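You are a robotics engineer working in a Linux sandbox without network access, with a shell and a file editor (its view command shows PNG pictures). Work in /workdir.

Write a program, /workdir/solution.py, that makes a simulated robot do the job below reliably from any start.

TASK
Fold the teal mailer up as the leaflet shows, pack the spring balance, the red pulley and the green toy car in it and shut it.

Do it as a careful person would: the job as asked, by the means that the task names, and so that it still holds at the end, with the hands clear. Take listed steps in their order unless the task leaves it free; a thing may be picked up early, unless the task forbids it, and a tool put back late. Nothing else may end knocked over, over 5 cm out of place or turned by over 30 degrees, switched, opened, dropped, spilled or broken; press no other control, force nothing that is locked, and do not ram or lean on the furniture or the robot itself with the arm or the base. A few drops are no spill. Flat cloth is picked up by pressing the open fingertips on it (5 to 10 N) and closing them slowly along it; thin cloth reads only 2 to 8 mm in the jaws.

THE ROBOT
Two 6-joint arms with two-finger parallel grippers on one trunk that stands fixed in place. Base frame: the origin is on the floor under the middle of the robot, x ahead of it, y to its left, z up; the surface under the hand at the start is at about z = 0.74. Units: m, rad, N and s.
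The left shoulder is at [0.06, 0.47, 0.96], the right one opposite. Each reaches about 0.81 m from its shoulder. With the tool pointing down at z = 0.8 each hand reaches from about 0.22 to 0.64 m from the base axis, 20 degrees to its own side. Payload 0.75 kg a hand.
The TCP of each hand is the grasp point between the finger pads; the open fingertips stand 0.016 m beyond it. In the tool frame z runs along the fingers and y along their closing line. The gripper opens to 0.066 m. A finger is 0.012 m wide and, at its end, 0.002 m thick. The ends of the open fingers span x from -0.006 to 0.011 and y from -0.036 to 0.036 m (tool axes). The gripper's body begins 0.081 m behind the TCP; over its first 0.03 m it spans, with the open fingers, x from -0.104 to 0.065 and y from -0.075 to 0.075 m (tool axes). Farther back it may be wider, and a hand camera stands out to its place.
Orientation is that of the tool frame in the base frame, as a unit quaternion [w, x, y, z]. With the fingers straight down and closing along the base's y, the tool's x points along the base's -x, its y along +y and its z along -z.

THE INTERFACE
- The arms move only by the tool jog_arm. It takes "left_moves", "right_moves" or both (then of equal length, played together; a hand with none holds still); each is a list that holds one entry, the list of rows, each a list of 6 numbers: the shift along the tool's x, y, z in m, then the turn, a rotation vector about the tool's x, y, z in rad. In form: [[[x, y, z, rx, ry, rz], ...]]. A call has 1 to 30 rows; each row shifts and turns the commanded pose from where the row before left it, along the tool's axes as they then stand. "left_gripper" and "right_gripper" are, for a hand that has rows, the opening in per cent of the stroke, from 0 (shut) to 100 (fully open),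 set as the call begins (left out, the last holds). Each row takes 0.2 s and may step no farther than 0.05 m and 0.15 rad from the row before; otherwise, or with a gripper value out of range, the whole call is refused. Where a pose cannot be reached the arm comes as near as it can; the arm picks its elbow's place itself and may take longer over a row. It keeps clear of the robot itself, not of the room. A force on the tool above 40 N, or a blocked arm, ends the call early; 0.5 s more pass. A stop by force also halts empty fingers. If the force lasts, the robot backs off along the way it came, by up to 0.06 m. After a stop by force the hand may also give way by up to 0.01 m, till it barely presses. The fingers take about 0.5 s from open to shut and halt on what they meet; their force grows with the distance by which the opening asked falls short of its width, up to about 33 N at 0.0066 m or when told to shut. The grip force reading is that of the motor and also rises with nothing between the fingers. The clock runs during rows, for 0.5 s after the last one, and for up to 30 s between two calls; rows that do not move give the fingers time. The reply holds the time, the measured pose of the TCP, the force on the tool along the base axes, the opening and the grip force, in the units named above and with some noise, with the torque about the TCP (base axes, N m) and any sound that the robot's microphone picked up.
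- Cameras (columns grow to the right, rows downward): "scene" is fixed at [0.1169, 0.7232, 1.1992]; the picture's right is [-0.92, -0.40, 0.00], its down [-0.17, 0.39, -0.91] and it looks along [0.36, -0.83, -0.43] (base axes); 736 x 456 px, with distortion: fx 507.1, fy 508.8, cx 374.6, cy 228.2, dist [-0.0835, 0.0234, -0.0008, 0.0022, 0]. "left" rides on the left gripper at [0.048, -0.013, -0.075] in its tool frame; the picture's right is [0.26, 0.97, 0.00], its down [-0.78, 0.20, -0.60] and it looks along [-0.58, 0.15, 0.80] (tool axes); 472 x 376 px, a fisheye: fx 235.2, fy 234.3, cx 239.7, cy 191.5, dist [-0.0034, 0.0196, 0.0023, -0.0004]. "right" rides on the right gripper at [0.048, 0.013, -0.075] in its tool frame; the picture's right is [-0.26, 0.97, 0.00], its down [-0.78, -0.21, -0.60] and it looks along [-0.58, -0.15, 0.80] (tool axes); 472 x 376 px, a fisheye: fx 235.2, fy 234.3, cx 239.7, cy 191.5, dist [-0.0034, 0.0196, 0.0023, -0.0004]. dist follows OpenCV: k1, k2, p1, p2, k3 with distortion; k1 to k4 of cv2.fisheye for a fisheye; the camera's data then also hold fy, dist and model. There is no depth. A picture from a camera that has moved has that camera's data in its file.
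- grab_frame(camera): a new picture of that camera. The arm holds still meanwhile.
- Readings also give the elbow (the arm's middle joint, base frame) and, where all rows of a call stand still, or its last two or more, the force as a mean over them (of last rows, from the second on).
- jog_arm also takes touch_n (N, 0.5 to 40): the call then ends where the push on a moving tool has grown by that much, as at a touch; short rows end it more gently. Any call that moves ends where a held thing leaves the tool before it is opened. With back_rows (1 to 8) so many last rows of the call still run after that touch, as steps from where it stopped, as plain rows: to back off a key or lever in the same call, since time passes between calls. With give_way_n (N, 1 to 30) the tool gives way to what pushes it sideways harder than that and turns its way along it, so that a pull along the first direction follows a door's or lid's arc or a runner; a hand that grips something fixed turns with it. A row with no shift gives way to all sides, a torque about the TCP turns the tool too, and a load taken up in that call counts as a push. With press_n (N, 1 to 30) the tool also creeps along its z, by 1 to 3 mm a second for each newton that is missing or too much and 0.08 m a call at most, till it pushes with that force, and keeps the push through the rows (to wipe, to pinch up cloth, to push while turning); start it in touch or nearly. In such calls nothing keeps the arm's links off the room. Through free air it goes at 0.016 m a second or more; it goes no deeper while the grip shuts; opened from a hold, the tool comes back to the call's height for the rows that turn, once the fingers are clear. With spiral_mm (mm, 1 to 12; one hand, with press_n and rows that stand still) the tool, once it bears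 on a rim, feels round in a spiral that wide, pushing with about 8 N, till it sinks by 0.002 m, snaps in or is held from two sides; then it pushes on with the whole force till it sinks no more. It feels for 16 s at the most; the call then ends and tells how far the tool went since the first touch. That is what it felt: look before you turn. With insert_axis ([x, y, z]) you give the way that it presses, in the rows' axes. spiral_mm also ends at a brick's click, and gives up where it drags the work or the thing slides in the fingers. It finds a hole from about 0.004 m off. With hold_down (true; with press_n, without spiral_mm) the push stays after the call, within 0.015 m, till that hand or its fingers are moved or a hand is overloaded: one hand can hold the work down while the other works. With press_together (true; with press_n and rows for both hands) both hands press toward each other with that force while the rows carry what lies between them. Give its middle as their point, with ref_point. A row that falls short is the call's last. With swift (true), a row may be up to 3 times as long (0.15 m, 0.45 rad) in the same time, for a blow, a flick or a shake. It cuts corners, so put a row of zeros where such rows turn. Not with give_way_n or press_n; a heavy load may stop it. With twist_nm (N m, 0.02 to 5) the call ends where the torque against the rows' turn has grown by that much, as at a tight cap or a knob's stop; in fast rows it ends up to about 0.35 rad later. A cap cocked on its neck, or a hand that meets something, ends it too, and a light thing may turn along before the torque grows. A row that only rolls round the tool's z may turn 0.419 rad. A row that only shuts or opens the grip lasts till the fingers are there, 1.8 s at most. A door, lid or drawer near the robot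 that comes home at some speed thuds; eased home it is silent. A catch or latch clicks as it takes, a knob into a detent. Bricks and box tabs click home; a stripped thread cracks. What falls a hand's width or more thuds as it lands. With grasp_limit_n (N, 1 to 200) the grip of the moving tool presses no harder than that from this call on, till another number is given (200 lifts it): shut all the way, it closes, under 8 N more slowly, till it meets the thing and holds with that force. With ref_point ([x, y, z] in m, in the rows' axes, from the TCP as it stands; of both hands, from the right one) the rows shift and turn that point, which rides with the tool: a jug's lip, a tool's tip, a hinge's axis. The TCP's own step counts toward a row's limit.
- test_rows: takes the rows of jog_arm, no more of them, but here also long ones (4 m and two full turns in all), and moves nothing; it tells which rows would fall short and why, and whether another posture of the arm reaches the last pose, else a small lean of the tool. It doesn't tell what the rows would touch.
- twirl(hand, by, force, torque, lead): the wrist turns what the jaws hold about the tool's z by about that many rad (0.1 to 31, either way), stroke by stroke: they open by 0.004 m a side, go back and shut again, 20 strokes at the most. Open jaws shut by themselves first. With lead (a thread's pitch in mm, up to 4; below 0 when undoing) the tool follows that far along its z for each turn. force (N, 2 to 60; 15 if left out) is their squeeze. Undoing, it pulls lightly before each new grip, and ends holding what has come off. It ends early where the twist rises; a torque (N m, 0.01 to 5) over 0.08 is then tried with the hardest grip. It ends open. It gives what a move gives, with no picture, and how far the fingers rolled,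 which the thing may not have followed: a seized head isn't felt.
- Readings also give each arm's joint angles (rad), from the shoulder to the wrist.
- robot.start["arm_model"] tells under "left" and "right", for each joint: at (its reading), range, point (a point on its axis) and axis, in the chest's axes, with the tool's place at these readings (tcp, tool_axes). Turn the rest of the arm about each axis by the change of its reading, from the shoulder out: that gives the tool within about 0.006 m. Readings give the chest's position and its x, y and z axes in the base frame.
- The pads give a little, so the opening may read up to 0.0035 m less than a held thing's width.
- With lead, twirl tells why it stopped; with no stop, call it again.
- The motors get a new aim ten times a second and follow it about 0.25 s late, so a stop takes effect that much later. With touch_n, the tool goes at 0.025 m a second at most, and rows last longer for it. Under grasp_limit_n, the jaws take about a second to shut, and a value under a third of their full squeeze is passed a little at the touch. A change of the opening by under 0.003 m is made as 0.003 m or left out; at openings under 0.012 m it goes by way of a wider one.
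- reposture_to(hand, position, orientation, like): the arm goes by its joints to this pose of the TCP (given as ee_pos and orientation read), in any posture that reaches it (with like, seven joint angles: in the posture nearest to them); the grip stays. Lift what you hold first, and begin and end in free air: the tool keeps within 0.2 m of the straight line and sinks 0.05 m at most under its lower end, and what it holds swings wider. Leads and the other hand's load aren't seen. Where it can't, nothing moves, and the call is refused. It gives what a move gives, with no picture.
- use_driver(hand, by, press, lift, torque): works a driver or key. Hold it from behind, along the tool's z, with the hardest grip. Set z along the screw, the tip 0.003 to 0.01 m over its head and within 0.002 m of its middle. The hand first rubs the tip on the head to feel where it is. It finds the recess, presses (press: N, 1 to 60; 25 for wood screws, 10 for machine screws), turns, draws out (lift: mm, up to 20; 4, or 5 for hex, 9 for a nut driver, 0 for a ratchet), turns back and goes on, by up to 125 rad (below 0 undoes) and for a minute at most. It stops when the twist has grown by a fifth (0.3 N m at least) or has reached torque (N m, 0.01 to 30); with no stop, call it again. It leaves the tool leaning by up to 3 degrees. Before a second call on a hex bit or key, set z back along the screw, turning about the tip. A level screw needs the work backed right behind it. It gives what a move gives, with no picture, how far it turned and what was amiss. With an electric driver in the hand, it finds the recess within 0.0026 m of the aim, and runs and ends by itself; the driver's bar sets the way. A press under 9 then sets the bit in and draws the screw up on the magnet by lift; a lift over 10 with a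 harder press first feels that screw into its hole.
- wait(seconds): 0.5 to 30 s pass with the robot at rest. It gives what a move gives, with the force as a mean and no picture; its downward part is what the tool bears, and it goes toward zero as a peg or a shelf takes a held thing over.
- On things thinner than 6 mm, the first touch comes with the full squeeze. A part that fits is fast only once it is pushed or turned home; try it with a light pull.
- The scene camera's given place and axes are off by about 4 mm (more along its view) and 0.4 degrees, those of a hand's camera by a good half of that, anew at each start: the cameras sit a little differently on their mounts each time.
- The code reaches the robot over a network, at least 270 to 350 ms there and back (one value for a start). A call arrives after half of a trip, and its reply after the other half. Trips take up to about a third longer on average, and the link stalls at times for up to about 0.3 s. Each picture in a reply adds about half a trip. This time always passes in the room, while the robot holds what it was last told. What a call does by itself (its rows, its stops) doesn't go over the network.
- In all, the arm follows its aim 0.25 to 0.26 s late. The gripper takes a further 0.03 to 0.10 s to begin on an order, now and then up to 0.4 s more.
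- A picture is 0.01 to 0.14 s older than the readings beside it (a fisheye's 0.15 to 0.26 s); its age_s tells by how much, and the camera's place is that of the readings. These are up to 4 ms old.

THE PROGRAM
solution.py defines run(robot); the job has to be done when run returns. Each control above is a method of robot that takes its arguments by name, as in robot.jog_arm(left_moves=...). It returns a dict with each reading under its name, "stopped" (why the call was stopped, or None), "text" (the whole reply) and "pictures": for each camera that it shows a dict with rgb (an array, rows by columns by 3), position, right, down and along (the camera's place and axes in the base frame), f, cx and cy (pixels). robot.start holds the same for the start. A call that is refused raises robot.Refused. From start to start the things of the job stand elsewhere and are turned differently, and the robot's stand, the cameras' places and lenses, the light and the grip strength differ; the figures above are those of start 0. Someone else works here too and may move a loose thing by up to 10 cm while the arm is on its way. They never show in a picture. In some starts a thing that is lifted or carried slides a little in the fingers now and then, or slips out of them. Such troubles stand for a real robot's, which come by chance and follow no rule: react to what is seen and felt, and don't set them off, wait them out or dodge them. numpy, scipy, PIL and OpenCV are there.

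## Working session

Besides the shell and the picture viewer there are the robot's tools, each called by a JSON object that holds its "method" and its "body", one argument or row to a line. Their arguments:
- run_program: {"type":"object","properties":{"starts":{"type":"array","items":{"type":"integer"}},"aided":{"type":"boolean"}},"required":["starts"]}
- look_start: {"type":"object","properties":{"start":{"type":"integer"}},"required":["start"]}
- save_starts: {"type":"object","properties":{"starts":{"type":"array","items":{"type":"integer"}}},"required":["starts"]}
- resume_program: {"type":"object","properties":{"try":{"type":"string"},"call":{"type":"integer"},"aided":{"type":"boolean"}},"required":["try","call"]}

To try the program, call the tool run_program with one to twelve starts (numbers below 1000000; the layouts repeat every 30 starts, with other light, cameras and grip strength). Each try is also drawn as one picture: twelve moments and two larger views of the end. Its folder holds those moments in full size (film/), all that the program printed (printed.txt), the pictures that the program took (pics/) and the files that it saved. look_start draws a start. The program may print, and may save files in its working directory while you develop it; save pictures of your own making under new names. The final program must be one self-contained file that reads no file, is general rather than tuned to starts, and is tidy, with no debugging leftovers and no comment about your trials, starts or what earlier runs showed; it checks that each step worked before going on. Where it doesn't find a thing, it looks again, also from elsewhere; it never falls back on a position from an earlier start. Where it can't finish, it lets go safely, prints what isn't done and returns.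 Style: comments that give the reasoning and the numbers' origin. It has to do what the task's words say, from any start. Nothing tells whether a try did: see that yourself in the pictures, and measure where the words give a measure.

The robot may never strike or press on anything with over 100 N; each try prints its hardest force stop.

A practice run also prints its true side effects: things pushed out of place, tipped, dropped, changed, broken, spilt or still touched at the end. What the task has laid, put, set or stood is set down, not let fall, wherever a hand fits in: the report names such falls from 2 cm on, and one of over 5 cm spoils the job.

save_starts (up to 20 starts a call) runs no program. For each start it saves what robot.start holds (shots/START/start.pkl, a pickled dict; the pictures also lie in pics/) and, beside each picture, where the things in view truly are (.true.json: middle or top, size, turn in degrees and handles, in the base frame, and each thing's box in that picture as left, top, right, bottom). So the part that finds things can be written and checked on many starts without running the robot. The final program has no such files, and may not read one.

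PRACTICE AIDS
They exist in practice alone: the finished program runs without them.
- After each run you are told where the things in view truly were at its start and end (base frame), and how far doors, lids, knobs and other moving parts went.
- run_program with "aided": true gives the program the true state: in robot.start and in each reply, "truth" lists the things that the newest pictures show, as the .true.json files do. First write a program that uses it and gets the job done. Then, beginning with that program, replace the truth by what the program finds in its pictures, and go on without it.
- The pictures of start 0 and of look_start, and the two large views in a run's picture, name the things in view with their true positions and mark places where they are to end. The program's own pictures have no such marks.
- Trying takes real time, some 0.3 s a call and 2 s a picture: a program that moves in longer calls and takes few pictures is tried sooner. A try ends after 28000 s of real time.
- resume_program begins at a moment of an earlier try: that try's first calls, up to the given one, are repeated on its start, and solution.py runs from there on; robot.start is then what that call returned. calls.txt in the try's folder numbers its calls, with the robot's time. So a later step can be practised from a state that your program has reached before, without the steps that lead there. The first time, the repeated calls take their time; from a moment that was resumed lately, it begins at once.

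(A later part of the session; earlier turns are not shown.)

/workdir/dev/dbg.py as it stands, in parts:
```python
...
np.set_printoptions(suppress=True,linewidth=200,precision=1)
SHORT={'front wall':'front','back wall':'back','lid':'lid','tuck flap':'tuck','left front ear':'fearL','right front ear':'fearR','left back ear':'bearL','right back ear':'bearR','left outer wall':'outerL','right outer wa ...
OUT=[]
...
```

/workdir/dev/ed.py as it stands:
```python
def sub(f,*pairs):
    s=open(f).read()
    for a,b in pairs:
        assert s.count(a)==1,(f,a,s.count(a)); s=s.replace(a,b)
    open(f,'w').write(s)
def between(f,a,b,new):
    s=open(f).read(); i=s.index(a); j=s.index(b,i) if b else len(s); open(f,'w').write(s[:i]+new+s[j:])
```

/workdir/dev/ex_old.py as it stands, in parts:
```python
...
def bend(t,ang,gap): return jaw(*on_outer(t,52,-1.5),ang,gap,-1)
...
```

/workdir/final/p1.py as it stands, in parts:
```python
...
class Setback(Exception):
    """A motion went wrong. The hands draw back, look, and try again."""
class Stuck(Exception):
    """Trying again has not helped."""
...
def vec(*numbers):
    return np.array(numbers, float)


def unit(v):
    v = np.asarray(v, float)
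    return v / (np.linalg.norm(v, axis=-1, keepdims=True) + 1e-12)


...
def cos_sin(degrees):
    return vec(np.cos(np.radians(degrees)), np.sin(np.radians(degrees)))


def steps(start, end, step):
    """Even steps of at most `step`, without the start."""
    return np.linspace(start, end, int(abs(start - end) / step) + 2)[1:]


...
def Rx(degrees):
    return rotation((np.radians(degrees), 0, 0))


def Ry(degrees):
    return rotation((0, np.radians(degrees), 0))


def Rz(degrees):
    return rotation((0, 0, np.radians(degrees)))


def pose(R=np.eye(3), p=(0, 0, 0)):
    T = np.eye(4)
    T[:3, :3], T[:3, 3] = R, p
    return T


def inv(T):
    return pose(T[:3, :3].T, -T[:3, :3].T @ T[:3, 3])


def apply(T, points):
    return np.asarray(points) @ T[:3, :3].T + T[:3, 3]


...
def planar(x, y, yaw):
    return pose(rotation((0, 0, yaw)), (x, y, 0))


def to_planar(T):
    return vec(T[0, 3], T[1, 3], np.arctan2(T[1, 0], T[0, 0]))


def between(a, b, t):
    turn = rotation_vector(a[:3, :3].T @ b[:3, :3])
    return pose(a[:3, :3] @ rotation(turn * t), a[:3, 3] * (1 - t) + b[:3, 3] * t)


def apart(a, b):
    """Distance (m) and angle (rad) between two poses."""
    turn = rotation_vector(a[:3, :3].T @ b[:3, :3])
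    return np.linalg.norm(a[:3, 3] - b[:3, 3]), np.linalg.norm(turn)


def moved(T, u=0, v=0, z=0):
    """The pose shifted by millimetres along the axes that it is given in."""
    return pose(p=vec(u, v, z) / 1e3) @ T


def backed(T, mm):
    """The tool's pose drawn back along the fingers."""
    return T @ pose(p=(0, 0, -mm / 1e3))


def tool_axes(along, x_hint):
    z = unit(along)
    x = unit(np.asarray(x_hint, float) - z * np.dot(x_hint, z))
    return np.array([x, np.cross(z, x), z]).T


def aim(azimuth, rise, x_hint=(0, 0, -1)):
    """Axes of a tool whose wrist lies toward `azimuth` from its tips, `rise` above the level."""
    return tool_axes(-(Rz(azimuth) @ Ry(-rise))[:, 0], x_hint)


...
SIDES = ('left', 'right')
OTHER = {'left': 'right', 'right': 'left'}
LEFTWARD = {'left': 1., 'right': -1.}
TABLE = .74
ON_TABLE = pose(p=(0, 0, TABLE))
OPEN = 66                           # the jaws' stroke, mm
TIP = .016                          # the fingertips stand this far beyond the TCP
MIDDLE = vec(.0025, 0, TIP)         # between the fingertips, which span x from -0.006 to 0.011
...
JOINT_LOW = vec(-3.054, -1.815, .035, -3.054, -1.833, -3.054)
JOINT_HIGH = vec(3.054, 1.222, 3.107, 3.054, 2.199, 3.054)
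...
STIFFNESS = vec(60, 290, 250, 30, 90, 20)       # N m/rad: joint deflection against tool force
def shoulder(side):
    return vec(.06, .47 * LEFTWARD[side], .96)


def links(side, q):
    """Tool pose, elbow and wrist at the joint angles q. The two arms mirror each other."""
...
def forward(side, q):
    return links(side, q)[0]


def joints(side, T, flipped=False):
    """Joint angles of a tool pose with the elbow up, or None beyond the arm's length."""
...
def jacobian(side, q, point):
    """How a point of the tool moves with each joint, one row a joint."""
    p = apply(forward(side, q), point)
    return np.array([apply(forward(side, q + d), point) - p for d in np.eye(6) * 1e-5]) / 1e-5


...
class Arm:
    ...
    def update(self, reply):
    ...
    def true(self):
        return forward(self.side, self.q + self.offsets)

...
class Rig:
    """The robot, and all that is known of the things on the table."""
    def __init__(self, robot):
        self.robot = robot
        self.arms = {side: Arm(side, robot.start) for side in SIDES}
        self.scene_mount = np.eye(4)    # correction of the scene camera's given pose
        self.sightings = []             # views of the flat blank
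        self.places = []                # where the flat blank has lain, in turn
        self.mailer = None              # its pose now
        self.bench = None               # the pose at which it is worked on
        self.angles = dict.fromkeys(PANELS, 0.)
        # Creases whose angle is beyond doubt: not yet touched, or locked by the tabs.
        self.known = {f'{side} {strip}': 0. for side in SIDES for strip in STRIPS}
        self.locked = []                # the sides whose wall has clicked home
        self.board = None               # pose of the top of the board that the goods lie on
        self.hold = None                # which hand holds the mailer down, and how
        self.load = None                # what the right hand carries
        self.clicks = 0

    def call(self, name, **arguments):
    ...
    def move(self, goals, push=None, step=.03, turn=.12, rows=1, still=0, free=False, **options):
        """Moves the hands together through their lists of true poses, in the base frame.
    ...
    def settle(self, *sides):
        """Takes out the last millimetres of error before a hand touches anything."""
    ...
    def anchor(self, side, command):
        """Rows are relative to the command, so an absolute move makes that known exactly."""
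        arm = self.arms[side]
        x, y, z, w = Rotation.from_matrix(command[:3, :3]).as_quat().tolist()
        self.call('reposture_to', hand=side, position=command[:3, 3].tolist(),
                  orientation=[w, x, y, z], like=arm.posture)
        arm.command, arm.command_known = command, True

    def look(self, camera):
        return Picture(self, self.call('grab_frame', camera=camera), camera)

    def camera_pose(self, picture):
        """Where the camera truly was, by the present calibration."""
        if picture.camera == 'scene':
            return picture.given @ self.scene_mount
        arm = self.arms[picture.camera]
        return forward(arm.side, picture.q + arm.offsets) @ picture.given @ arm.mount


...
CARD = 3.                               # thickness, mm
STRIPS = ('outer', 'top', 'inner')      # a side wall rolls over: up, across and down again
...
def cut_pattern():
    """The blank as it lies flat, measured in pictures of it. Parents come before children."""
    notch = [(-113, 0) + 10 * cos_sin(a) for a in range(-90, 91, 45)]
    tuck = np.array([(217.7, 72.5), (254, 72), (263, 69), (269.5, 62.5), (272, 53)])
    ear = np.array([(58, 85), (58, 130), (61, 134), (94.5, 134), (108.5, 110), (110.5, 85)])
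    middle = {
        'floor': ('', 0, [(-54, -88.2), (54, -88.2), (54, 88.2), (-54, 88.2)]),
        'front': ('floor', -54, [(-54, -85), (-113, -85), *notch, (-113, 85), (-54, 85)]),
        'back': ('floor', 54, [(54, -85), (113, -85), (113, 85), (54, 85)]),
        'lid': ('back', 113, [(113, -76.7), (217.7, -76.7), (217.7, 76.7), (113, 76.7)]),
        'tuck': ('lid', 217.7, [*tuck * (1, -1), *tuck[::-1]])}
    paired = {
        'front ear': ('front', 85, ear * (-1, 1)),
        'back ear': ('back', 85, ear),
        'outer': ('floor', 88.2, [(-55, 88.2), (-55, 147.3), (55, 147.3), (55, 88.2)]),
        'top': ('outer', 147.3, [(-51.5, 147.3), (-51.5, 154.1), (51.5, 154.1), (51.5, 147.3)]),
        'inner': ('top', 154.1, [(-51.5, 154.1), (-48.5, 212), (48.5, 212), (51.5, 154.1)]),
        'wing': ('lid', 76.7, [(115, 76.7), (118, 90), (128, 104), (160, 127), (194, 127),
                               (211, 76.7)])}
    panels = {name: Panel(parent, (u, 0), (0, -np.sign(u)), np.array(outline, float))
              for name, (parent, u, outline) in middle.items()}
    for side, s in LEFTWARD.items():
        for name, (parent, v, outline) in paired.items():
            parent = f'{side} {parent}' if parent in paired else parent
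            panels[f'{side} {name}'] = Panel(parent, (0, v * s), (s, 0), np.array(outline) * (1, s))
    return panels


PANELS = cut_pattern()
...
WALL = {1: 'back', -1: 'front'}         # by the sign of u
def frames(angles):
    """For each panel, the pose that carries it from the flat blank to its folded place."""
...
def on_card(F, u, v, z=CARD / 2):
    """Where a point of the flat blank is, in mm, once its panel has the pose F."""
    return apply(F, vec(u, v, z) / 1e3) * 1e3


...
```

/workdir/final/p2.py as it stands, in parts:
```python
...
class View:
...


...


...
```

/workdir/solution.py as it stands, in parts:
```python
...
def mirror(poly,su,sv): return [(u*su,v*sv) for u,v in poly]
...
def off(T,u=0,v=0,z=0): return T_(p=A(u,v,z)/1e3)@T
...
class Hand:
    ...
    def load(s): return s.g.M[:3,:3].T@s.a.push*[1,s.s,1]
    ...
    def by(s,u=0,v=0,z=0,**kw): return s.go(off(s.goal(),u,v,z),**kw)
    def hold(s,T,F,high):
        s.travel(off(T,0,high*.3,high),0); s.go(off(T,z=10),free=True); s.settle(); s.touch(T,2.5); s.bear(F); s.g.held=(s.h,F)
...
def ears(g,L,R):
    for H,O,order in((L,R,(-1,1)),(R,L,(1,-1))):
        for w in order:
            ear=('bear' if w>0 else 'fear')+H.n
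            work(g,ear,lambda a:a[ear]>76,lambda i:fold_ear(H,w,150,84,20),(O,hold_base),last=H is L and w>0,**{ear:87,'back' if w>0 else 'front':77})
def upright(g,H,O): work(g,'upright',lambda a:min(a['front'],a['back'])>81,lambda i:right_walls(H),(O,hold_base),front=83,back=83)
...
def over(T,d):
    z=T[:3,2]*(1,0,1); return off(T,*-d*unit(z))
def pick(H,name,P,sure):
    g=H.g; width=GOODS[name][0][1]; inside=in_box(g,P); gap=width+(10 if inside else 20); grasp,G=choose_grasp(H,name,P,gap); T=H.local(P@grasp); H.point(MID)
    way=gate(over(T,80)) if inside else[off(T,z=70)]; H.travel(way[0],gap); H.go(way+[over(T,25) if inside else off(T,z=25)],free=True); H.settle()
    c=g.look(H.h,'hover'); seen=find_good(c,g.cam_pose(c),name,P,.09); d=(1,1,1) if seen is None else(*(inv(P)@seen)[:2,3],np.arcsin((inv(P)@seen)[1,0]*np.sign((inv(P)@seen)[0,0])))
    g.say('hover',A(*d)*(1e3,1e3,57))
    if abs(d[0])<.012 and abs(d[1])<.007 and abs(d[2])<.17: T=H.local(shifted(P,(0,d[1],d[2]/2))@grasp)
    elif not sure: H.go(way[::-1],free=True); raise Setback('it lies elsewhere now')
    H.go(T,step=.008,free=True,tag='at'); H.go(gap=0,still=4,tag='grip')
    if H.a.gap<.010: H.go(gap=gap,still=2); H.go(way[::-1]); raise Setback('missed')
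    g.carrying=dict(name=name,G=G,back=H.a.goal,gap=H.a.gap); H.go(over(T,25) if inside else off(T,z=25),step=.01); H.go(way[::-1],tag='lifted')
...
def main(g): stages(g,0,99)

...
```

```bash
        o, d = apply(to_flat, origin), rays @ to_flat[:3, :3].T
        t = (CARD / 2e3 - o[2]) / (d[:, 2] + 1e-12)
        hit = (t > 0) & (t < nearest) & inside(panel.outline, (o + d * t[:, None])[:, :2] * 1e3)
        nearest[hit], which[hit] = t[hit], i
    return nearest, which


E
cat > final/p2.py <<'E'
# ==================================================================================================
# Pictures
# ==================================================================================================

TEAL = .38      # tealness halfway between the card's and that of grey things under a colour cast


def blurred(image):
    return cv2.GaussianBlur(image.astype(np.float32), (0, 0), .6)


def sample(image, pixels):
    x, y = pixels[..., 0].astype(np.float32), pixels[..., 1].astype(np.float32)
    return cv2.remap(image, x, y, cv2.INTER_LINEAR, borderMode=cv2.BORDER_CONSTANT,
                     borderValue=float('nan'))


def peak(scores, offsets, shyness):
    """Place and height of each row's best score, finer than its half-pixel steps.

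    Places far from the middle count for less by the share `shyness`.
    """
    best = np.argmax(scores * (1 - shyness * (offsets / offsets[-1]) ** 2), 1)
    best, row = np.clip(best, 1, len(offsets) - 2), np.arange(len(scores))
    a, b, c = scores[row, best - 1], scores[row, best], scores[row, best + 1]
    return offsets[best] + .25 * np.clip((a - c) / (a - 2 * b + c - 1e-9), -1, 1), b


class Picture:
    """A picture with its lens (OpenCV's models). `given` is in the tool frame for a hand camera."""

    def __init__(self, rig, reply, camera):
        data = reply['pictures'][camera]
        self.camera, self.rgb = camera, data['rgb']
        self.fisheye, self.dist = data['model'] == 'fisheye', np.asarray(data['dist'], float)
        self.focal, self.centre = vec(data['f'], data['fy']), vec(data['cx'], data['cy'])
        u, _, v = np.linalg.svd(np.array([data['right'], data['down'], data['along']], float).T)
        self.given, self.q = pose(u @ v, data['position']), None
        if camera in rig.arms:
            self.given, self.q = inv(rig.arms[camera].read) @ self.given, rig.arms[camera].q
        # Tealness is taken relative to brightness, so that it stays the same in shadow.
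        f = blurred(self.rgb)
        self.teal = ((f[..., 1] + f[..., 2]) / 2 - f[..., 0]) / (f.mean(2) + 15)

    def fisheye_factor(self, angle):
        return np.polyval([*self.dist[3::-1], 1], angle * angle)

    def distortion(self, a, b):
        k1, k2, p1, p2, k3 = self.dist
        r2 = np.minimum(a * a + b * b, 2.)
        return (1 + r2 * (k1 + r2 * (k2 + r2 * k3)), 2 * p1 * a * b + p2 * (r2 + 2 * a * a),
                p1 * (r2 + 2 * b * b) + 2 * p2 * a * b)

    def project(self, C, points):
        """Pixels of points for a camera at pose C."""
        x, y, z = apply(inv(C), points).T
        if self.fisheye:
            r = np.hypot(x, y) + 1e-12
            angle = np.arctan2(r, z)
            flat = np.c_[x, y] * (angle * self.fisheye_factor(angle) / r)[:, None]
        else:
            a, b = x / np.maximum(z, 1e-3), y / np.maximum(z, 1e-3)
            radial, dx, dy = self.distortion(a, b)
            flat = np.c_[a * radial + dx, b * radial + dy]
        return flat * self.focal + self.centre

    def rays(self, C, pixels):
        x, y = ((pixels - self.centre) / self.focal).T
        if self.fisheye:
            angle = r = np.hypot(x, y) + 1e-12
            for _ in range(8):
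                angle = r / self.fisheye_factor(angle)
            return np.c_[np.sin(angle) * x / r, np.sin(angle) * y / r, np.cos(angle)] @ C[:3, :3].T
        a, b = x, y
        for _ in range(8):
            radial, dx, dy = self.distortion(a, b)
            a, b = (x - dx) / radial, (y - dy) / radial
        return unit(np.c_[a, b, np.ones_like(a)]) @ C[:3, :3].T

    def shows(self, C, points):
        pixels, size = self.project(C, points), vec(*self.teal.shape[::-1])
        return ((pixels > 3) & (pixels < size - 4)).all(1) & (apply(inv(C), points)[:, 2] > .02)

    def normals(self, C, points, along, outward):
        """Directions in the picture that are square to an edge and lead off the card."""
        pixels = self.project(C, points)
        tangent = self.project(C, points + along * 1e-3) - pixels
        normal = unit(tangent[:, ::-1] * (1, -1))
        off_card = self.project(C, points + outward * 1e-3) - pixels
        return normal * np.sign(dots(off_card, normal))[:, None]

    def from_above(self, C, image, z, corner, shape, cell):
        """An image of this camera laid on the plane z; rows run along x and columns along y."""
        x, y = corner[0] + cell * np.arange(shape[0]), corner[1] + cell * np.arange(shape[1])
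        points = np.stack(np.meshgrid(x, y, [z], indexing='ij'), -1).reshape(-1, 3)
        pixels = self.project(C, points)
        pixels[apply(inv(C), points)[:, 2] < .01] = -9
        return sample(image, pixels.reshape(*shape, 2))


# ==================================================================================================
# Calibration on the flat blank
# ==================================================================================================

@dataclass
class Sighting:
    """A camera's pose over the flat blank, measured from the blank's outline alone."""
    picture: Picture
    pose: np.ndarray
    weight: np.ndarray      # turns an error of that pose into standard deviations
    place: int = 0          # index into Rig.places


def match_blank(picture, C):
    """Rough pose of the flat blank anywhere on the table, by matching its shape, or None."""
    corner, cell = vec(-.1, -.6), .005
    teal = picture.from_above(C, picture.teal, TABLE, corner, (220, 280), cell)
    votes = np.where(np.isnan(teal), 0, np.where(teal > TEAL, 1, -.3)).astype(np.float32)
    best, found = .15, None         # the least share of the blank that must show
    for yaw in range(-180, 180, 5):
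        shape = np.zeros((125, 125), np.uint8)
        for panel in PANELS.values():
            cells = panel.outline @ Rz(yaw)[:2, :2].T / 1e3 / cell + 62
            cv2.fillPoly(shape, [np.round(cells[:, ::-1] * 16).astype(np.int32)], 1, shift=4)
        kernel = (2. * shape - cv2.dilate(shape, np.ones((7, 7)))) / shape.sum()
        score = cv2.filter2D(votes, -1, kernel.astype(np.float32), borderType=cv2.BORDER_CONSTANT)
        if score.max() > best:
            best, at = score.max(), np.unravel_index(score.argmax(), score.shape)
            found = pose(Rz(yaw), (*corner + cell * vec(*at), TABLE))
    return found


def blank_edges(picture, C, reach):
    """Points on the flat blank's outline, their pixels and normals, how far along these the teal
    is seen to end (within `reach` pixels), and where that edge is clear."""
    points, outward = BORDER.points[BORDER.cut] * (1, 1, 2), BORDER.outward[BORDER.cut]
    pixels = picture.project(C, points)
    normals = picture.normals(C, points, np.cross(outward, (0, 0, 1)), outward)
    _, beyond = first_hit(frames({}), C[:3, 3], picture.rays(C, pixels + normals * 5))
    keep = picture.shows(C, points) & (beyond < 0)
    points, pixels, normals = points[keep], pixels[keep], normals[keep]
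    if len(points) < 20:
        return None
    offsets = np.arange(-reach - 3, reach + 3.01, .5)
    teal = sample(picture.teal, pixels[:, None] + normals[:, None] * offsets[None, :, None])
    found, strength = peak(np.nan_to_num(teal[:, :-6] - teal[:, 6:]), offsets[3:-3], .3)
    # An edge with something darker outside it belongs to the robot, which hides the card there.
    across = pixels[:, None] + normals[:, None] * (found[:, None] + (-3, 3))[..., None]
    within, without = sample(picture.rgb.astype(np.float32).mean(2), across).T
    return points, pixels, normals, found, (strength > .12) & (without > .9 * within)


def sight_blank(picture, C, reaches):
    """Fits the camera's pose C over the blank to its outline. None if too little of it fits."""
    def slopes(points, pixels, normals, x):
        return dots(picture.project(C @ from_six(x), points) - pixels, normals)

    for reach in (*reaches, None):
        edges = blank_edges(picture, C, reach or 3)
        if edges is None or edges[-1].sum() < 20:
            return None
        points, pixels, normals, found = (part[edges[-1]] for part in edges[:-1])
        if reach:
            fit = least_squares(lambda x: slopes(points, pixels, normals, x) - found, np.zeros(6),
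                                loss='cauchy', f_scale=reach / 5, x_scale=[1, 1, 1, .2, .2, .2])
            C = C @ from_six(fit.x)
    # Offsets spread evenly within a pixel, as by chance, would have a median of 0.5.
    near = abs(found) < 1
    if near.sum() < max(70, .3 * len(edges[0])) or np.median(abs(found[near])) > .48:
        return None
    J = np.array([slopes(points, pixels, normals, d)[near] for d in np.eye(6) * 1e-5]).T / 1e-5
    # Neighbouring points err alike, so each is trusted to 2 pixels only.
    spread = np.linalg.inv(J.T @ J / 2 ** 2 + np.eye(6)) + np.diag([.003] * 3 + [.0005] * 3) ** 2
    return Sighting(picture, C, np.linalg.cholesky(np.linalg.inv(spread)).T)


# Likely size of each arm's joint offsets and camera mount, then of the scene camera's error, from
# the robot's description: fingertips 2 to 6 degrees off, cameras 2 to 4 mm and 0.2 to 0.4 degrees.
UNCERTAINTY = np.r_[np.tile([.02, .02, .025, .04, .04, .03, .004, .004, .004, .002, .002, .002], 2),
                    .005, .005, .005, .004, .004, .008]
MISFIT = 3.     # standard deviations beyond which a sighting cannot be brought in line


def calibrate(rig):
    """Fits arms, cameras and the blank's places to all sightings; returns each one's misfit."""
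    def residuals(x):
        places = [ON_TABLE @ planar(*p) for p in x[30:].reshape(-1, 3)]
        out = [x[:30] / UNCERTAINTY]
        for sighting in rig.sightings:
            picture = sighting.picture
            if picture.camera == 'scene':
                C = picture.given @ from_six(x[24:30])
            else:
                y = x[:12] if picture.camera == 'left' else x[12:24]
                C = forward(picture.camera, picture.q + y[:6]) @ picture.given @ from_six(y[6:])
            out.append(sighting.weight @ to_six(inv(places[sighting.place] @ sighting.pose) @ C))
        return np.concatenate(out)

    x = np.concatenate([np.r_[arm.offsets, to_six(arm.mount)] for arm in rig.arms.values()]
                       + [to_six(rig.scene_mount)] + [to_planar(place) for place in rig.places])
    fit = least_squares(residuals, x, loss='soft_l1', f_scale=2., x_scale=.01, max_nfev=25)
    for arm, y in zip(rig.arms.values(), (fit.x[:12], fit.x[12:24])):
        arm.offsets, arm.mount = y[:6], from_six(y[6:])
        arm.goal = arm.true()
    rig.scene_mount = from_six(fit.x[24:30])
    rig.places = [ON_TABLE @ planar(*p) for p in fit.x[30:].reshape(-1, 3)]
    rig.mailer = rig.places[-1]
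    return np.sqrt((fit.fun[30:].reshape(-1, 6) ** 2).mean(1))


def add_sighting(rig, picture):
    """Adds a picture of the flat blank to the calibration; False if the blank is not seen in it."""
    C, sighting = rig.camera_pose(picture), None
    if rig.mailer is not None:
        sighting = sight_blank(picture, inv(rig.mailer) @ C, (12, 8, 5, 3, 3))
    if sighting is None:
        rough = match_blank(picture, C)
        if rough is not None:
            sighting = sight_blank(picture, inv(rough) @ C, (20, 12, 6, 3, 3))
    if sighting is None:
        return False
    seen = ON_TABLE @ planar(*to_planar(C @ inv(sighting.pose)))
    rig.places = rig.places or [seen]
    expected, sighting.place = rig.places[-1], len(rig.places) - 1
    rig.sightings.append(sighting)
    misfit = calibrate(rig)
    distance, angle = apart(seen, expected)
    if misfit.max() > MISFIT and (distance > .012 or angle > .07):      # it has been moved
        rig.places.append(seen)
        sighting.place += 1
        misfit = calibrate(rig)
    while misfit.max() > MISFIT and len(rig.sightings) > 1:
        del rig.sightings[misfit.argmax()]
        misfit = calibrate(rig)
    return True


# ==================================================================================================
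# Following the mailer as it is folded
# ==================================================================================================

class View:
    """A picture from a calibrated camera, to hold the model of the folded card against."""

    def __init__(self, picture, C):
        self.picture, self.pose = picture, C
        teal, bright = picture.teal, blurred(picture.rgb).mean(2)
        # The robot is black. What lies behind it speaks neither for nor against the model.
        dark = (bright < .42 * np.percentile(bright[teal < .2], 70)) & (abs(teal) < .25)
        self.dark = dark.astype(np.float32)
        self.votes = np.where(teal > TEAL, 1, np.where(dark, 0, -1))[::2, ::2]

    def cover(self, M, points):
        """Square millimetres of teal, less those of other things, under the card's silhouette."""
        C = inv(M) @ self.pose
        pixels = np.round(self.picture.project(C, points) * 8).astype(np.int32)
        mask = np.zeros(self.votes.shape, np.uint8)
        for i in range(len(NAMES)):
            cv2.fillPoly(mask, [pixels[BORDER.panel[::3] == i]], 1, shift=4)
        cell = 2e3 * max(np.linalg.norm(C[:3, 3]), .2) / self.picture.focal[0]
        return self.votes[mask > 0].sum() * cell ** 2

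    def edges(self, C, F, reach):
        """Looks for the model's edges within `reach` pixels of where they should be.

        Teal either ends against the background (a step) or is crossed by the brown core of a cut
        edge (a band). Returns panel, point, normal, offset, strength and whether the robot hides it.
        """
        picture, eye = self.picture, C[:3, 3]
        points, outward, up = BORDER.folded(F)
        ray = unit(points - eye)
        up = up * -np.sign(dots(up, ray))[:, None]
        along = np.cross(outward, up)
        sideways = unit(np.cross(along, ray))
        sideways *= np.sign(dots(sideways, outward))[:, None]
        # Teal ends at the near face of a cut edge, and at the rounded outside of a crease.
        rim = points + np.where(BORDER.cut[:, None], up, sideways) * CARD / 2e3
        pixels, normals = picture.project(C, rim), picture.normals(C, rim, along, sideways)
        width = dots(picture.project(C, points - up * CARD / 2e3) - pixels, normals) * BORDER.cut
        _, owner = first_hit(F, eye, picture.rays(C, pixels - normals * 2.5))
        past = pixels + normals * (np.maximum(width, 0) + 3)[:, None]
        depth, beyond = first_hit(F, eye, picture.rays(C, past))
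        band = (beyond >= 0) & (width > 1.1) & (depth > np.linalg.norm(points - eye, axis=1) - .004)
        keep = picture.shows(C, points) & (owner == BORDER.panel) & (band | (beyond < 0))
        if not keep.any():
            return None
        points = np.where(band[:, None], points, rim)[keep]
        normals, width = normals[keep], (band * width)[keep, None]
        pixels = pixels[keep] + normals * width / 2
        offsets, half = np.arange(-reach, reach + .1, .5), width / 2 + 1.5

        def profile(image, shift):
            return sample(image, pixels[:, None] + normals[:, None] * (offsets + shift)[..., None])

        inner, middle, outer = (profile(picture.teal, k * half) for k in (-1, 0, 1))
        hidden = profile(self.dark, half + 1) > .5
        scores = np.where(width > 0, np.minimum(inner, outer) - middle,
                          np.where(outer < TEAL, 1, .3) * (inner - outer))
        found, strength = peak(np.nan_to_num(scores) * ~hidden, offsets, .4)
        return BORDER.panel[keep], points, normals, found, strength, hidden[:, len(offsets) // 2]


def support(views, M, angles):
    """For each point of the model's edges in sight: how clearly an edge is seen there, 0 to 1."""
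    F, parts = frames(angles), [np.zeros(1)]
    for view in views:
        edges = view.edges(inv(M) @ view.pose, F, 2)
        if edges:
            *_, strength, hidden = edges
            parts.append(np.clip(strength[~hidden] / .2, 0, 1))
    return np.concatenate(parts)


def cover(views, M, angles):
    points = BORDER.folded(frames(angles))[0][::3]
    return sum(view.cover(M, points) for view in views)


def merit(views, M, angles):
    """An edge point stands for a strip of card 3 mm long and 10 mm wide."""
    return cover(views, M, angles) / 30 + (support(views, M, angles) - .4).sum()


def slide(views, M, angles, step):
    """Shifts and turns the mailer, in ever finer steps, till its silhouette covers the most teal."""
    best = cover(views, M, angles)
    while step > .002:
        trials = [M @ planar(*d) for d in np.r_[np.eye(3), -np.eye(3)] * (step, step, step / .12)]
        scores = [cover(views, trial, angles) for trial in trials]
        if max(scores) > best:
            best, M = max(scores), trials[np.argmax(scores)]
        else:
            step /= 2
    return M


def search_widely(views, M, angles):
    """Finds the mailer again after it has been moved by up to some 12 cm."""
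    shifts = np.arange(-.12, .121, .04)
    trials = [M @ planar(*d) for d in itertools.product(shifts, shifts, (-.4, 0, .4))]
    return slide(views, max(trials, key=lambda trial: cover(views, trial, angles)), angles, .024)


def edge_equations(view, C, F, reach):
    """The edges' offsets, and their slopes by the mailer's place, its creases and the camera."""
    edges = view.edges(C, F, reach)
    if edges is None:
        return np.zeros(0), np.zeros((0, 3 + len(NAMES))), np.zeros((0, 6))
    panel, points, normals, found = (part[edges[4] > .08] for part in edges[:4])
    pixels = view.picture.project(C, points)
    shift = np.stack([dots(view.picture.project(C, points + d) - pixels, normals) / 1e-4
                      for d in np.eye(3) * 1e-4], 1)

    def turn(axis, pivot):
        return dots(shift, np.cross(axis, points - pivot))

    creases = [MOVED_BY[panel, i] * turn(F[name][:3, :3] @ vec(*crease.axis, 0),
                                         on_card(F[name], *crease.pivot) / 1e3)
               for i, (name, crease) in enumerate(PANELS.items())]
    camera = np.column_stack([turn(axis, C[:3, 3]) for axis in C[:3, :3].T] + [shift @ C[:3, :3]])
    return found, np.column_stack([shift[:, :2], turn((0, 0, 1), 0), *creases]), -camera


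def refine(views, M, angles, doubt, reaches):
    """Gauss-Newton fit of place and creases to the edges. `doubt` is each crease's, in degrees.

    Each camera gets the play that the calibration leaves, about 0.1 degree and 0.6 mm.
    """
    n = 3 + len(NAMES)
    sigma = np.r_[.01, .01, .06, np.radians([doubt[name] for name in NAMES]),
                  np.tile([.002] * 3 + [.0006] * 3, len(views))]
    x = np.zeros(len(sigma))

    def state():
        return M @ planar(*x[:3]), {name: angles[name] + np.degrees(change)
                                    for name, change in zip(NAMES, x[3:])}

    for reach in reaches:
        place, creases = state()
        blocks, offsets = [], []
        for i, view in enumerate(views):
            own = slice(n + 6 * i, n + 6 * i + 6)
            C = inv(place) @ view.pose @ from_six(x[own])
            found, by_card, by_camera = edge_equations(view, C, frames(creases), reach)
            blocks.append(np.zeros((len(found), len(x))))
            blocks[-1][:, :n], blocks[-1][:, own] = by_card, by_camera
            offsets.append(found)
        J, r, change = np.vstack(blocks), np.concatenate(offsets), np.zeros(len(x))
        for scale in (1, .5, .3, .3):       # edges that disagree count for less and less
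            weight = 1 / (1 + ((r - J @ change) / (scale * reach)) ** 2) ** 2 / 1.5 ** 2
            change = np.linalg.solve((J.T * weight) @ J + np.diag(sigma ** -2),
                                     (J.T * weight) @ r - x / sigma ** 2)
        x += change
    return state()


def fit_mailer(views, M, before, expected, known):
    """The mailer's pose and crease angles. A step may have done all, part or none of its work."""
    def partly(angles, names, share):
        return {**angles, **{n: before[n] + share * (expected[n] - before[n]) for n in names}}

    def doubt(loose):
        return {name: .5 if name in known else 20 if name in loose else 3 for name in NAMES}

    angles = {**before, **expected}
    bent = [name for name in expected if abs(expected[name] - before[name]) > 12]
    guesses = [angles, partly(angles, bent, 0)] if bent else [angles]
    M, angles = max(((slide(views, M, guess, .008), guess) for guess in guesses),
                    key=lambda fit: cover(views, *fit))
    if bent:
        M, _ = refine(views, M, angles, doubt(bent), (7, 4))
        strips = [name for name in bent if name.endswith(STRIPS)]       # these bend together
        for names in filter(None, [[name] for name in bent if name not in strips] + [strips]):
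            span = max(abs(expected[name] - before[name]) for name in names)
            shares = np.arange(0, 1 + 25 / span, 7 / span)
            angles = max((partly(angles, names, share) for share in shares),
                         key=lambda trial: merit(views, M, trial))
    M, angles = refine(views, M, angles, doubt(expected), (7, 4, 3, 2, 2))
    return M, {**angles, **known}


# ==================================================================================================
# Seeing the board and the goods
# ==================================================================================================

BOARD_SIZE, BOARD_TOP = vec(220, 160), .022
BOARD_PLANE = pose(p=(.42, -.15, TABLE + BOARD_TOP))       # its origin is the middle of the search


@dataclass
class Good:
    """One of the things to pack. Lengths in mm, angles in degrees."""
    name: str
    body: tuple         # length, width and height of its coloured part
    length: float       # with hooks or wheel
    colour: object      # test on log(red / green) and log(green / blue)
    grip: float         # where it is gripped, back from the body's middle
    lean: float         # of the hand along it, which keeps the cameras off the box's side walls
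    berth: tuple        # u and v of its place in the box, and the hand's tilt away from the lid


# Car and pulley share the back row, the long balance lies in front of them. All lie along v, and
# the 10 mm behind the front wall stay free for the tuck. The pulley's wheel is wider than its
# block and turns, so the block is gripped at its other end.
CAR = Good('green toy car', (76, 30, 20), 76, lambda a, b: (a < -.22) & (b > .2),
           0, 4, (22, -27, 20))
PULLEY = Good('red pulley', (42, 20, 17), 58, lambda a, b: a - 2 * np.maximum(b, 0) > .33,
              17, 18, (26, 40, 20))
BALANCE = Good('spring balance', (93, 20, 17), 119, lambda a, b: (b > .55) & (a > 0) & (a < .42),
               0, 12, (-11, 0, 0))
GOODS = (CAR, PULLEY, BALANCE)


def wood(a, b):
    return (a > .1) & (a < .42) & (b > .17)


def colour_ratios(picture):
    """log(red / green) and log(green / blue), less the cast that the grey table shows."""
    f = blurred(picture.rgb) + 6
    a, b = np.log(f[..., 0] / f[..., 1]), np.log(f[..., 1] / f[..., 2])
    grey = (f.mean(2) > 70) & (f.max(2) < 250) & (np.hypot(a, b) < .22)
    if grey.sum() > 500:
        return a - np.median(a[grey]), b - np.median(b[grey])
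    return a, b


def patches(picture, C, colour, plane, reach, cell, bridge):
    """Rectangles round the patches of one colour on a plane, within `reach` of its origin.

    Gaps up to `bridge` (windows, print) are closed. Yields pose (x lengthwise) and size in mm.
    """
    count, mask = int(2 * reach / cell), colour(*colour_ratios(picture)).astype(np.float32)
    mask = picture.from_above(inv(plane) @ C, mask, 0, (-reach, -reach), (count, count), cell) > .5
    disc = cv2.getStructuringElement(cv2.MORPH_ELLIPSE, (int(bridge / cell) | 1,) * 2)
    mask = cv2.morphologyEx(mask.astype(np.uint8), cv2.MORPH_CLOSE, disc)
    for contour in cv2.findContours(mask, cv2.RETR_EXTERNAL, cv2.CHAIN_APPROX_SIMPLE)[0]:
        if len(contour) > 3:
            outline = ((cell * contour[:, 0, ::-1] - reach) * 1e3).astype(np.float32)
            corners = cv2.boxPoints(cv2.minAreaRect(outline)).astype(float)
            short, long = sorted(np.diff(corners[:3], axis=0), key=np.linalg.norm)
            yield (planar(*corners.mean(0) / 1e3, np.arctan2(long[1], long[0])),
                   np.linalg.norm([long, short], axis=1))


def find_board(picture, C):
    """Pose of the largest wooden patch and how far its size is off the board's (mm), or None."""
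    found = patches(picture, C, wood, BOARD_PLANE, .35, .002, .004)
    place, size = max(found, key=lambda patch: patch[1].prod(), default=(None, np.zeros(2)))
    if size.prod() > BOARD_SIZE.prod() / 3:
        return BOARD_PLANE @ place, abs(size - BOARD_SIZE).max()
    return None


def find_good(picture, C, good, plane, reach):
    """Pose of the good's foot on a plane, or None. The pulley's x points toward its wheel."""
    length, width, height = vec(*good.body) / 1e3
    halfway = plane @ pose(p=(0, 0, height / 2))
    found = [(np.linalg.norm(size - good.body[:2]), plane @ place)
             for place, size in patches(picture, C, good.colour, halfway, reach, .001, .022)
             if size[0] > good.body[0] / 2]
    misfit, place = min(found, key=lambda patch: patch[0], default=(np.inf, None))
    if misfit > 45:
        return None
    # Perspective shifts the patch; a block of the body's size, seen from here, shows by how much.
    eye = apply(inv(place), C[:3, 3])
    corners = vec(*itertools.product((-.5, .5), (-.5, .5), (0, 1))) * (length, width, height)
    shadow = eye + (corners - eye) * ((height / 2 - eye[2]) / (corners[:, 2] - eye[2]))[:, None]
    place = place @ planar(*-(shadow.min(0) + shadow.max(0))[:2] / 2, 0)
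    if good is PULLEY:      # the grey axle shows in the red at the wheel's end
        red = picture.from_above(inv(place) @ C, colour_ratios(picture)[0], height,
                                 (-.015, -.004), (31, 9), .001)
        if np.nanmean(red[:13]) < np.nanmean(red[-13:]):
            place = place @ pose(Rz(180))
    return place


E
```

```text
(no output)
```

```bash
cd /workdir && cat > final/p3.py <<'E'
# ==================================================================================================
# Keeping clear of things
# ==================================================================================================

def prism(near, far):
    """Points on the edges between two rectangles of the tool frame.

    Each is (x from, x to, y from, y to, depth behind the fingertips), in mm.
    """
    a, b = ([vec(r[i], r[j], 16 - r[4]) for i, j in ((0, 2), (1, 2), (1, 3), (0, 3))]
            for r in (near, far))
    edges = [*zip(a, b), *zip(a, a[1:] + a[:1]), *zip(b, b[1:] + b[:1])]
    points = [np.linspace(p, q, int(np.linalg.norm(p - q) / 16) + 2) for p, q in edges]
    return np.unique(np.vstack(points).round(), axis=0) / 1e3


# The gripper's shape, from its description and from pictures of it: a tapering finger; then the
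# finger rail, the small camera, the large camera and the wrist; then the longest thing carried.
FINGER = np.vstack([prism((-3, 8, 0, 2, 0), (-24, 27, 5, 25, 60)),
                    prism((-24, 27, 5, 25, 60), (-20, 20, 6, 26, 92))])
GRIPPER = np.vstack([prism((-22, 22, -76, 76, 92), (-22, 22, -76, 76, 122)),
                     prism((22, 65, -25, 25, 91), (22, 65, -25, 25, 111)),
                     prism((-102, -60, -22, 22, 112), (-114, -40, -22, 22, 160)),
                     prism((-36, 30, -22, 22, 122), (-35, 35, -35, 35, 235))])
CARRIED = prism((-65, 65, -15, 15, -8), (-65, 65, -15, 15, 16))
# The table, the robot's own stand and the strip where the leaflet stands, as boxes.
FURNITURE = [(np.eye(4), vec(-9, -9, -9), vec(9, 9, TABLE)),
             (np.eye(4), vec(-9, -9, 0), vec(.175, 9, .835)),
             (np.eye(4), vec(.61, -.1, 0), vec(9, 9, .98))]
MARGIN = .022       # covers the calibration's error and the arm's lag on a fast move


def shell(side, q, gap, loaded=False):
    """Points on hand and forearm."""
    T, elbow, wrist = links(side, q)
    finger, forearm = FINGER + (0, gap / 2e3, 0), np.linspace(wrist, elbow, 8)
    hand = np.vstack([finger, finger * (1, -1, 1), GRIPPER] + [CARRIED] * loaded)
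    return np.vstack([apply(T, hand)] + [forearm + d for d in np.r_[np.eye(3), -np.eye(3)] * .035])


def card_boxes(rig):
    return [(inv(rig.mailer @ F), vec(*PANELS[name].outline.min(0), 0) / 1e3,
             vec(*PANELS[name].outline.max(0), CARD) / 1e3)
            for name, F in frames(rig.angles).items()]


def distance_to(boxes, points):
    """Each point's distance to the nearest box, given as (into its frame, low, high corner)."""
    return np.min([np.linalg.norm(p - np.clip(p, low, high), axis=-1)
                   for T, low, high in boxes for p in [apply(T, points)]], 0)


def off_card(rig, side, T, gap):
    """How far a hand at T is from the walls and the lid; -1 if the arm cannot bend to get there."""
    q = joints(side, T)
    if q is None or q[2] < .3:
        return -1
    return distance_to(card_boxes(rig)[1:], shell(side, q, gap)).min()


def route(rig, side, T, gap, loaded):
    """A way to T that is straight in the joints, which avoids the wrist's singularity.

    Where it passes too near something, it is bent through poses above and beside its two ends.
    """
    ends = [rig.arms[side].goal, T]
    start, end = (joints(side, E) for E in ends)
    if start is None or end is None:
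        raise Setback('out of reach')
    boxes = FURNITURE + card_boxes(rig)
    if rig.board is not None:       # 3 cm above it takes in the goods
        boxes.append((inv(rig.board), -vec(*BOARD_SIZE / 2e3, .03), vec(*BOARD_SIZE / 2e3, .03)))
    other = rig.arms[OTHER[side]]
    other_arm = cKDTree(shell(other.side, joints(other.side, other.goal), other.gap))

    def clearance(postures):
        points = np.array([shell(side, q, gap, loaded) for q in postures])
        to_arm = other_arm.query(points, distance_upper_bound=.06)[0] - .02
        return np.minimum(to_arm, distance_to(boxes, points)).min(-1)

    def way(via):
        corners = [start] + [q for q in via if q is not None] + [end]
        # The weights are the joints' levers in decimetres, so the hand steps by about a centimetre.
        return [a + (b - a) * t for a, b in zip(corners, corners[1:])
                for t in steps(0, 1, .1 / (max(abs(b - a) * (4, 4, 3, 1.5, 2, 1)) + 1e-7))]

    def rate(via):
        clear = clearance(way(via))
        return (np.maximum(1 - clear / MARGIN, 0) ** 3).sum() + .015 * len(clear), clear.min(), via

    best, enough = rate([None, None]), min(MARGIN, *clearance([start, end])) - .003
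    for i in (1, 0, 1):
        if best[1] > enough:
            break
        for u, v, z in itertools.product((0, -.04), (0, .06, .13, .2), (0, .05, .12)):
            q = joints(side, pose(p=rig.mailer[:3, :3] @ (u, LEFTWARD[side] * v, z)) @ ends[i])
            if q is None or q[2] < .35 or (q < JOINT_LOW + .05).any() or (q > JOINT_HIGH - .05).any():
                continue
            via = [q if j == i else old for j, old in enumerate(best[2])]
            best = min(best, rate(via), key=lambda rated: rated[0])
    return [forward(side, q) for q in way(best[2])]


# ==================================================================================================
# A hand at the mailer
# ==================================================================================================

OUTER, INNER = 1, -1        # of two fingers that close along v


def tip_at(R, p, point=MIDDLE):
    """The pose with axes R that puts a point of the tool at p (mm)."""
    return pose(R, vec(*p) / 1e3 - R @ point)


def jaws(v, z, rise, gap=0, finger=0, u=-9, lean=None):
    """A hand that comes from its own side, closing across the side wall, one fingertip at (u, v, z).

    When steep it leans toward the front, else its large camera would land on the upright lid.
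    """
    if lean is None:
        lean = np.interp(rise, (45, 80), (0, 21))
    c, s = cos_sin(rise)
    middle = vec(u, v, z) - finger * gap / 2 * vec(0, s, -c)
    return tip_at(aim(90, rise, (-1, 0, 0)) @ Ry(-lean), middle)


class Hand:
    """One hand, addressed in the mailer's frame. All is written for the left hand and mirrored for
    the right one, so that v always points to the hand's own side."""

    def __init__(self, rig, side):
        self.rig, self.side, self.arm = rig, side, rig.arms[side]
        self.mirror = vec(1, LEFTWARD[side], 1)

    def own(self, panel):
        return f'{self.side} {panel}'

    def mirrored(self, T):
        return T * np.outer(vec(*self.mirror, 1), vec(*self.mirror, 1))

    def world(self, T):
        return self.rig.mailer @ self.mirrored(T)

    def local(self, T):
        return self.mirrored(inv(self.rig.mailer) @ T)

    def goal(self):
        return self.local(self.arm.goal)

    def work_with(self, point):
        self.arm.point = point * self.mirror

    def place(self):
        return apply(self.local(self.arm.true()), self.arm.point * self.mirror) * 1e3

    def error(self):
        return self.place() - apply(self.goal(), self.arm.point * self.mirror) * 1e3

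    def upward_force(self):
        return self.arm.force[2]

    def go(self, poses=None, push=None, gap=None, **options):
        """Moves through one pose or a list (or stays), with a new push (N) and opening (mm)."""
        rig, arm = self.rig, self.arm
        if poses is None:
            goals = [arm.goal]
        else:
            goals = [self.world(T) for T in (poses if isinstance(poses, list) else [poses])]
        if gap is not None:
            arm.opening = float(np.clip(gap, 0, OPEN))
            options[self.side + '_gripper'] = arm.opening / OPEN * 100
        if push is not None:
            options['push'] = {self.side: rig.mailer[:3, :3] @ (push * self.mirror)}
        if rig.move({self.side: goals}, **options):
            return
        # The robot stops when something leaves the jaws, also card that only slid through them.
        # That takes the weight off the holding hand, too.
        if rig.hold and rig.hold.side != self.side:
            Hand(rig, rig.hold.side).bear(rig.hold.force)
        if rig.load:
            raise Setback('it slipped out')
        nearest = np.argmin([apart(T, arm.goal)[0] for T in goals])
        rig.move({self.side: goals[nearest:]}, **options)

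    def shift(self, u=0, v=0, z=0, **options):
        self.go(moved(self.goal(), u, v, z), **options)

    def travel(self, T, gap=None):
        """Goes a long way through free air."""
        self.arm.push = np.zeros(3)
        width = self.arm.gap if gap is None else gap
        way = route(self.rig, self.side, self.world(T), width, bool(self.rig.load))
        self.go([self.local(W) for W in way], gap=gap, step=.045, turn=.14, free=True)
        if not self.arm.command_known:
            self.rig.anchor(self.side, self.arm.command)

    def arrive(self, poses, **options):
        """Goes the last bit through free air and gets there exactly."""
        self.go(poses, free=True, **options)
        self.rig.settle(self.side)

    def dwell(self, seconds):
        """Card creeps while it is held bent; after 30 s it takes no more set."""
        self.rig.call('wait', seconds=seconds)
        self.go()

    def touch(self, T, above):
        """Feels down for a surface expected at pose T; returns how far above T it was met (mm).

        The steps are worth about 4 N each at this posture, which stands out from the friction.
        """
        J = jacobian(self.side, self.arm.q, self.arm.point)[:, 2]
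        step = np.clip(4e3 * (J * J / STIFFNESS).sum(), 1, 3)
        self.go(moved(T, z=above + step), step=.004)
        limit = max(self.upward_force() + 4, 6.5)
        for height in np.arange(above, -4 - 3 * step, -step):
            self.go(moved(T, z=height))
            if self.upward_force() > limit:
                height += self.error()[2]
                self.arm.goal = self.arm.true()
                return height
        raise Setback('nothing under the fingertips')

    def bear(self, force):
        """Presses down. Joint friction can swallow part of the push, which is then made up."""
        self.arm.push = np.zeros(3)
        self.go(push=(0, 0, -force), rows=3, still=1)
        missing = force + 2 - self.upward_force()
        if missing > 4:
            self.go(push=(0, 0, -force - min(missing, force / 2)), rows=2, still=1)

    def pinch(self, T, clear):
        """Takes a free flap between the pads, coming along the fingers from `clear` mm away."""
        self.work_with(MIDDLE)
        self.travel(backed(T, clear), 50)
        self.arrive(T)
        self.go(gap=0, still=3)
        if self.arm.gap < 1:        # the 3 mm card reads about 2 mm
            raise Setback('the flap is not between the fingers')

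    def unpinch(self, clear):
        self.go(gap=30, still=2)
        self.go(backed(self.goal(), clear))


# ==================================================================================================
# Holding the mailer down
# ==================================================================================================
# Card slides on the table at about 0.3 of the load, and a crease takes 2 to 4 N to bend. So a hand
# that presses needs 10 to 15 N. Each way of holding returns its force.

@dataclass
class Hold:
    side: str
    how: object
    force: float


def press_on(hand, R, p, point, force, high):
    T = tip_at(R, p, point)
    hand.work_with(point)
    hand.travel(moved(T, 0, high * .3, high), 0)
    hand.arrive(moved(T, z=10))
    hand.touch(T, 2.5)
    hand.bear(force)
    return force


def hold_flap(hand):
    """On the flat side flap, out of the way of the front and back wall."""
    return press_on(hand, aim(90, 60), (0, 160, CARD), vec(.009, 0, TIP), 15, 70)


def hold_floor(hand):
    """Inside on the floor. Far to the left the right arm does not reach the middle, and may stay
    nearer to its own side as long as the ears there are not folded in."""
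    v = 15
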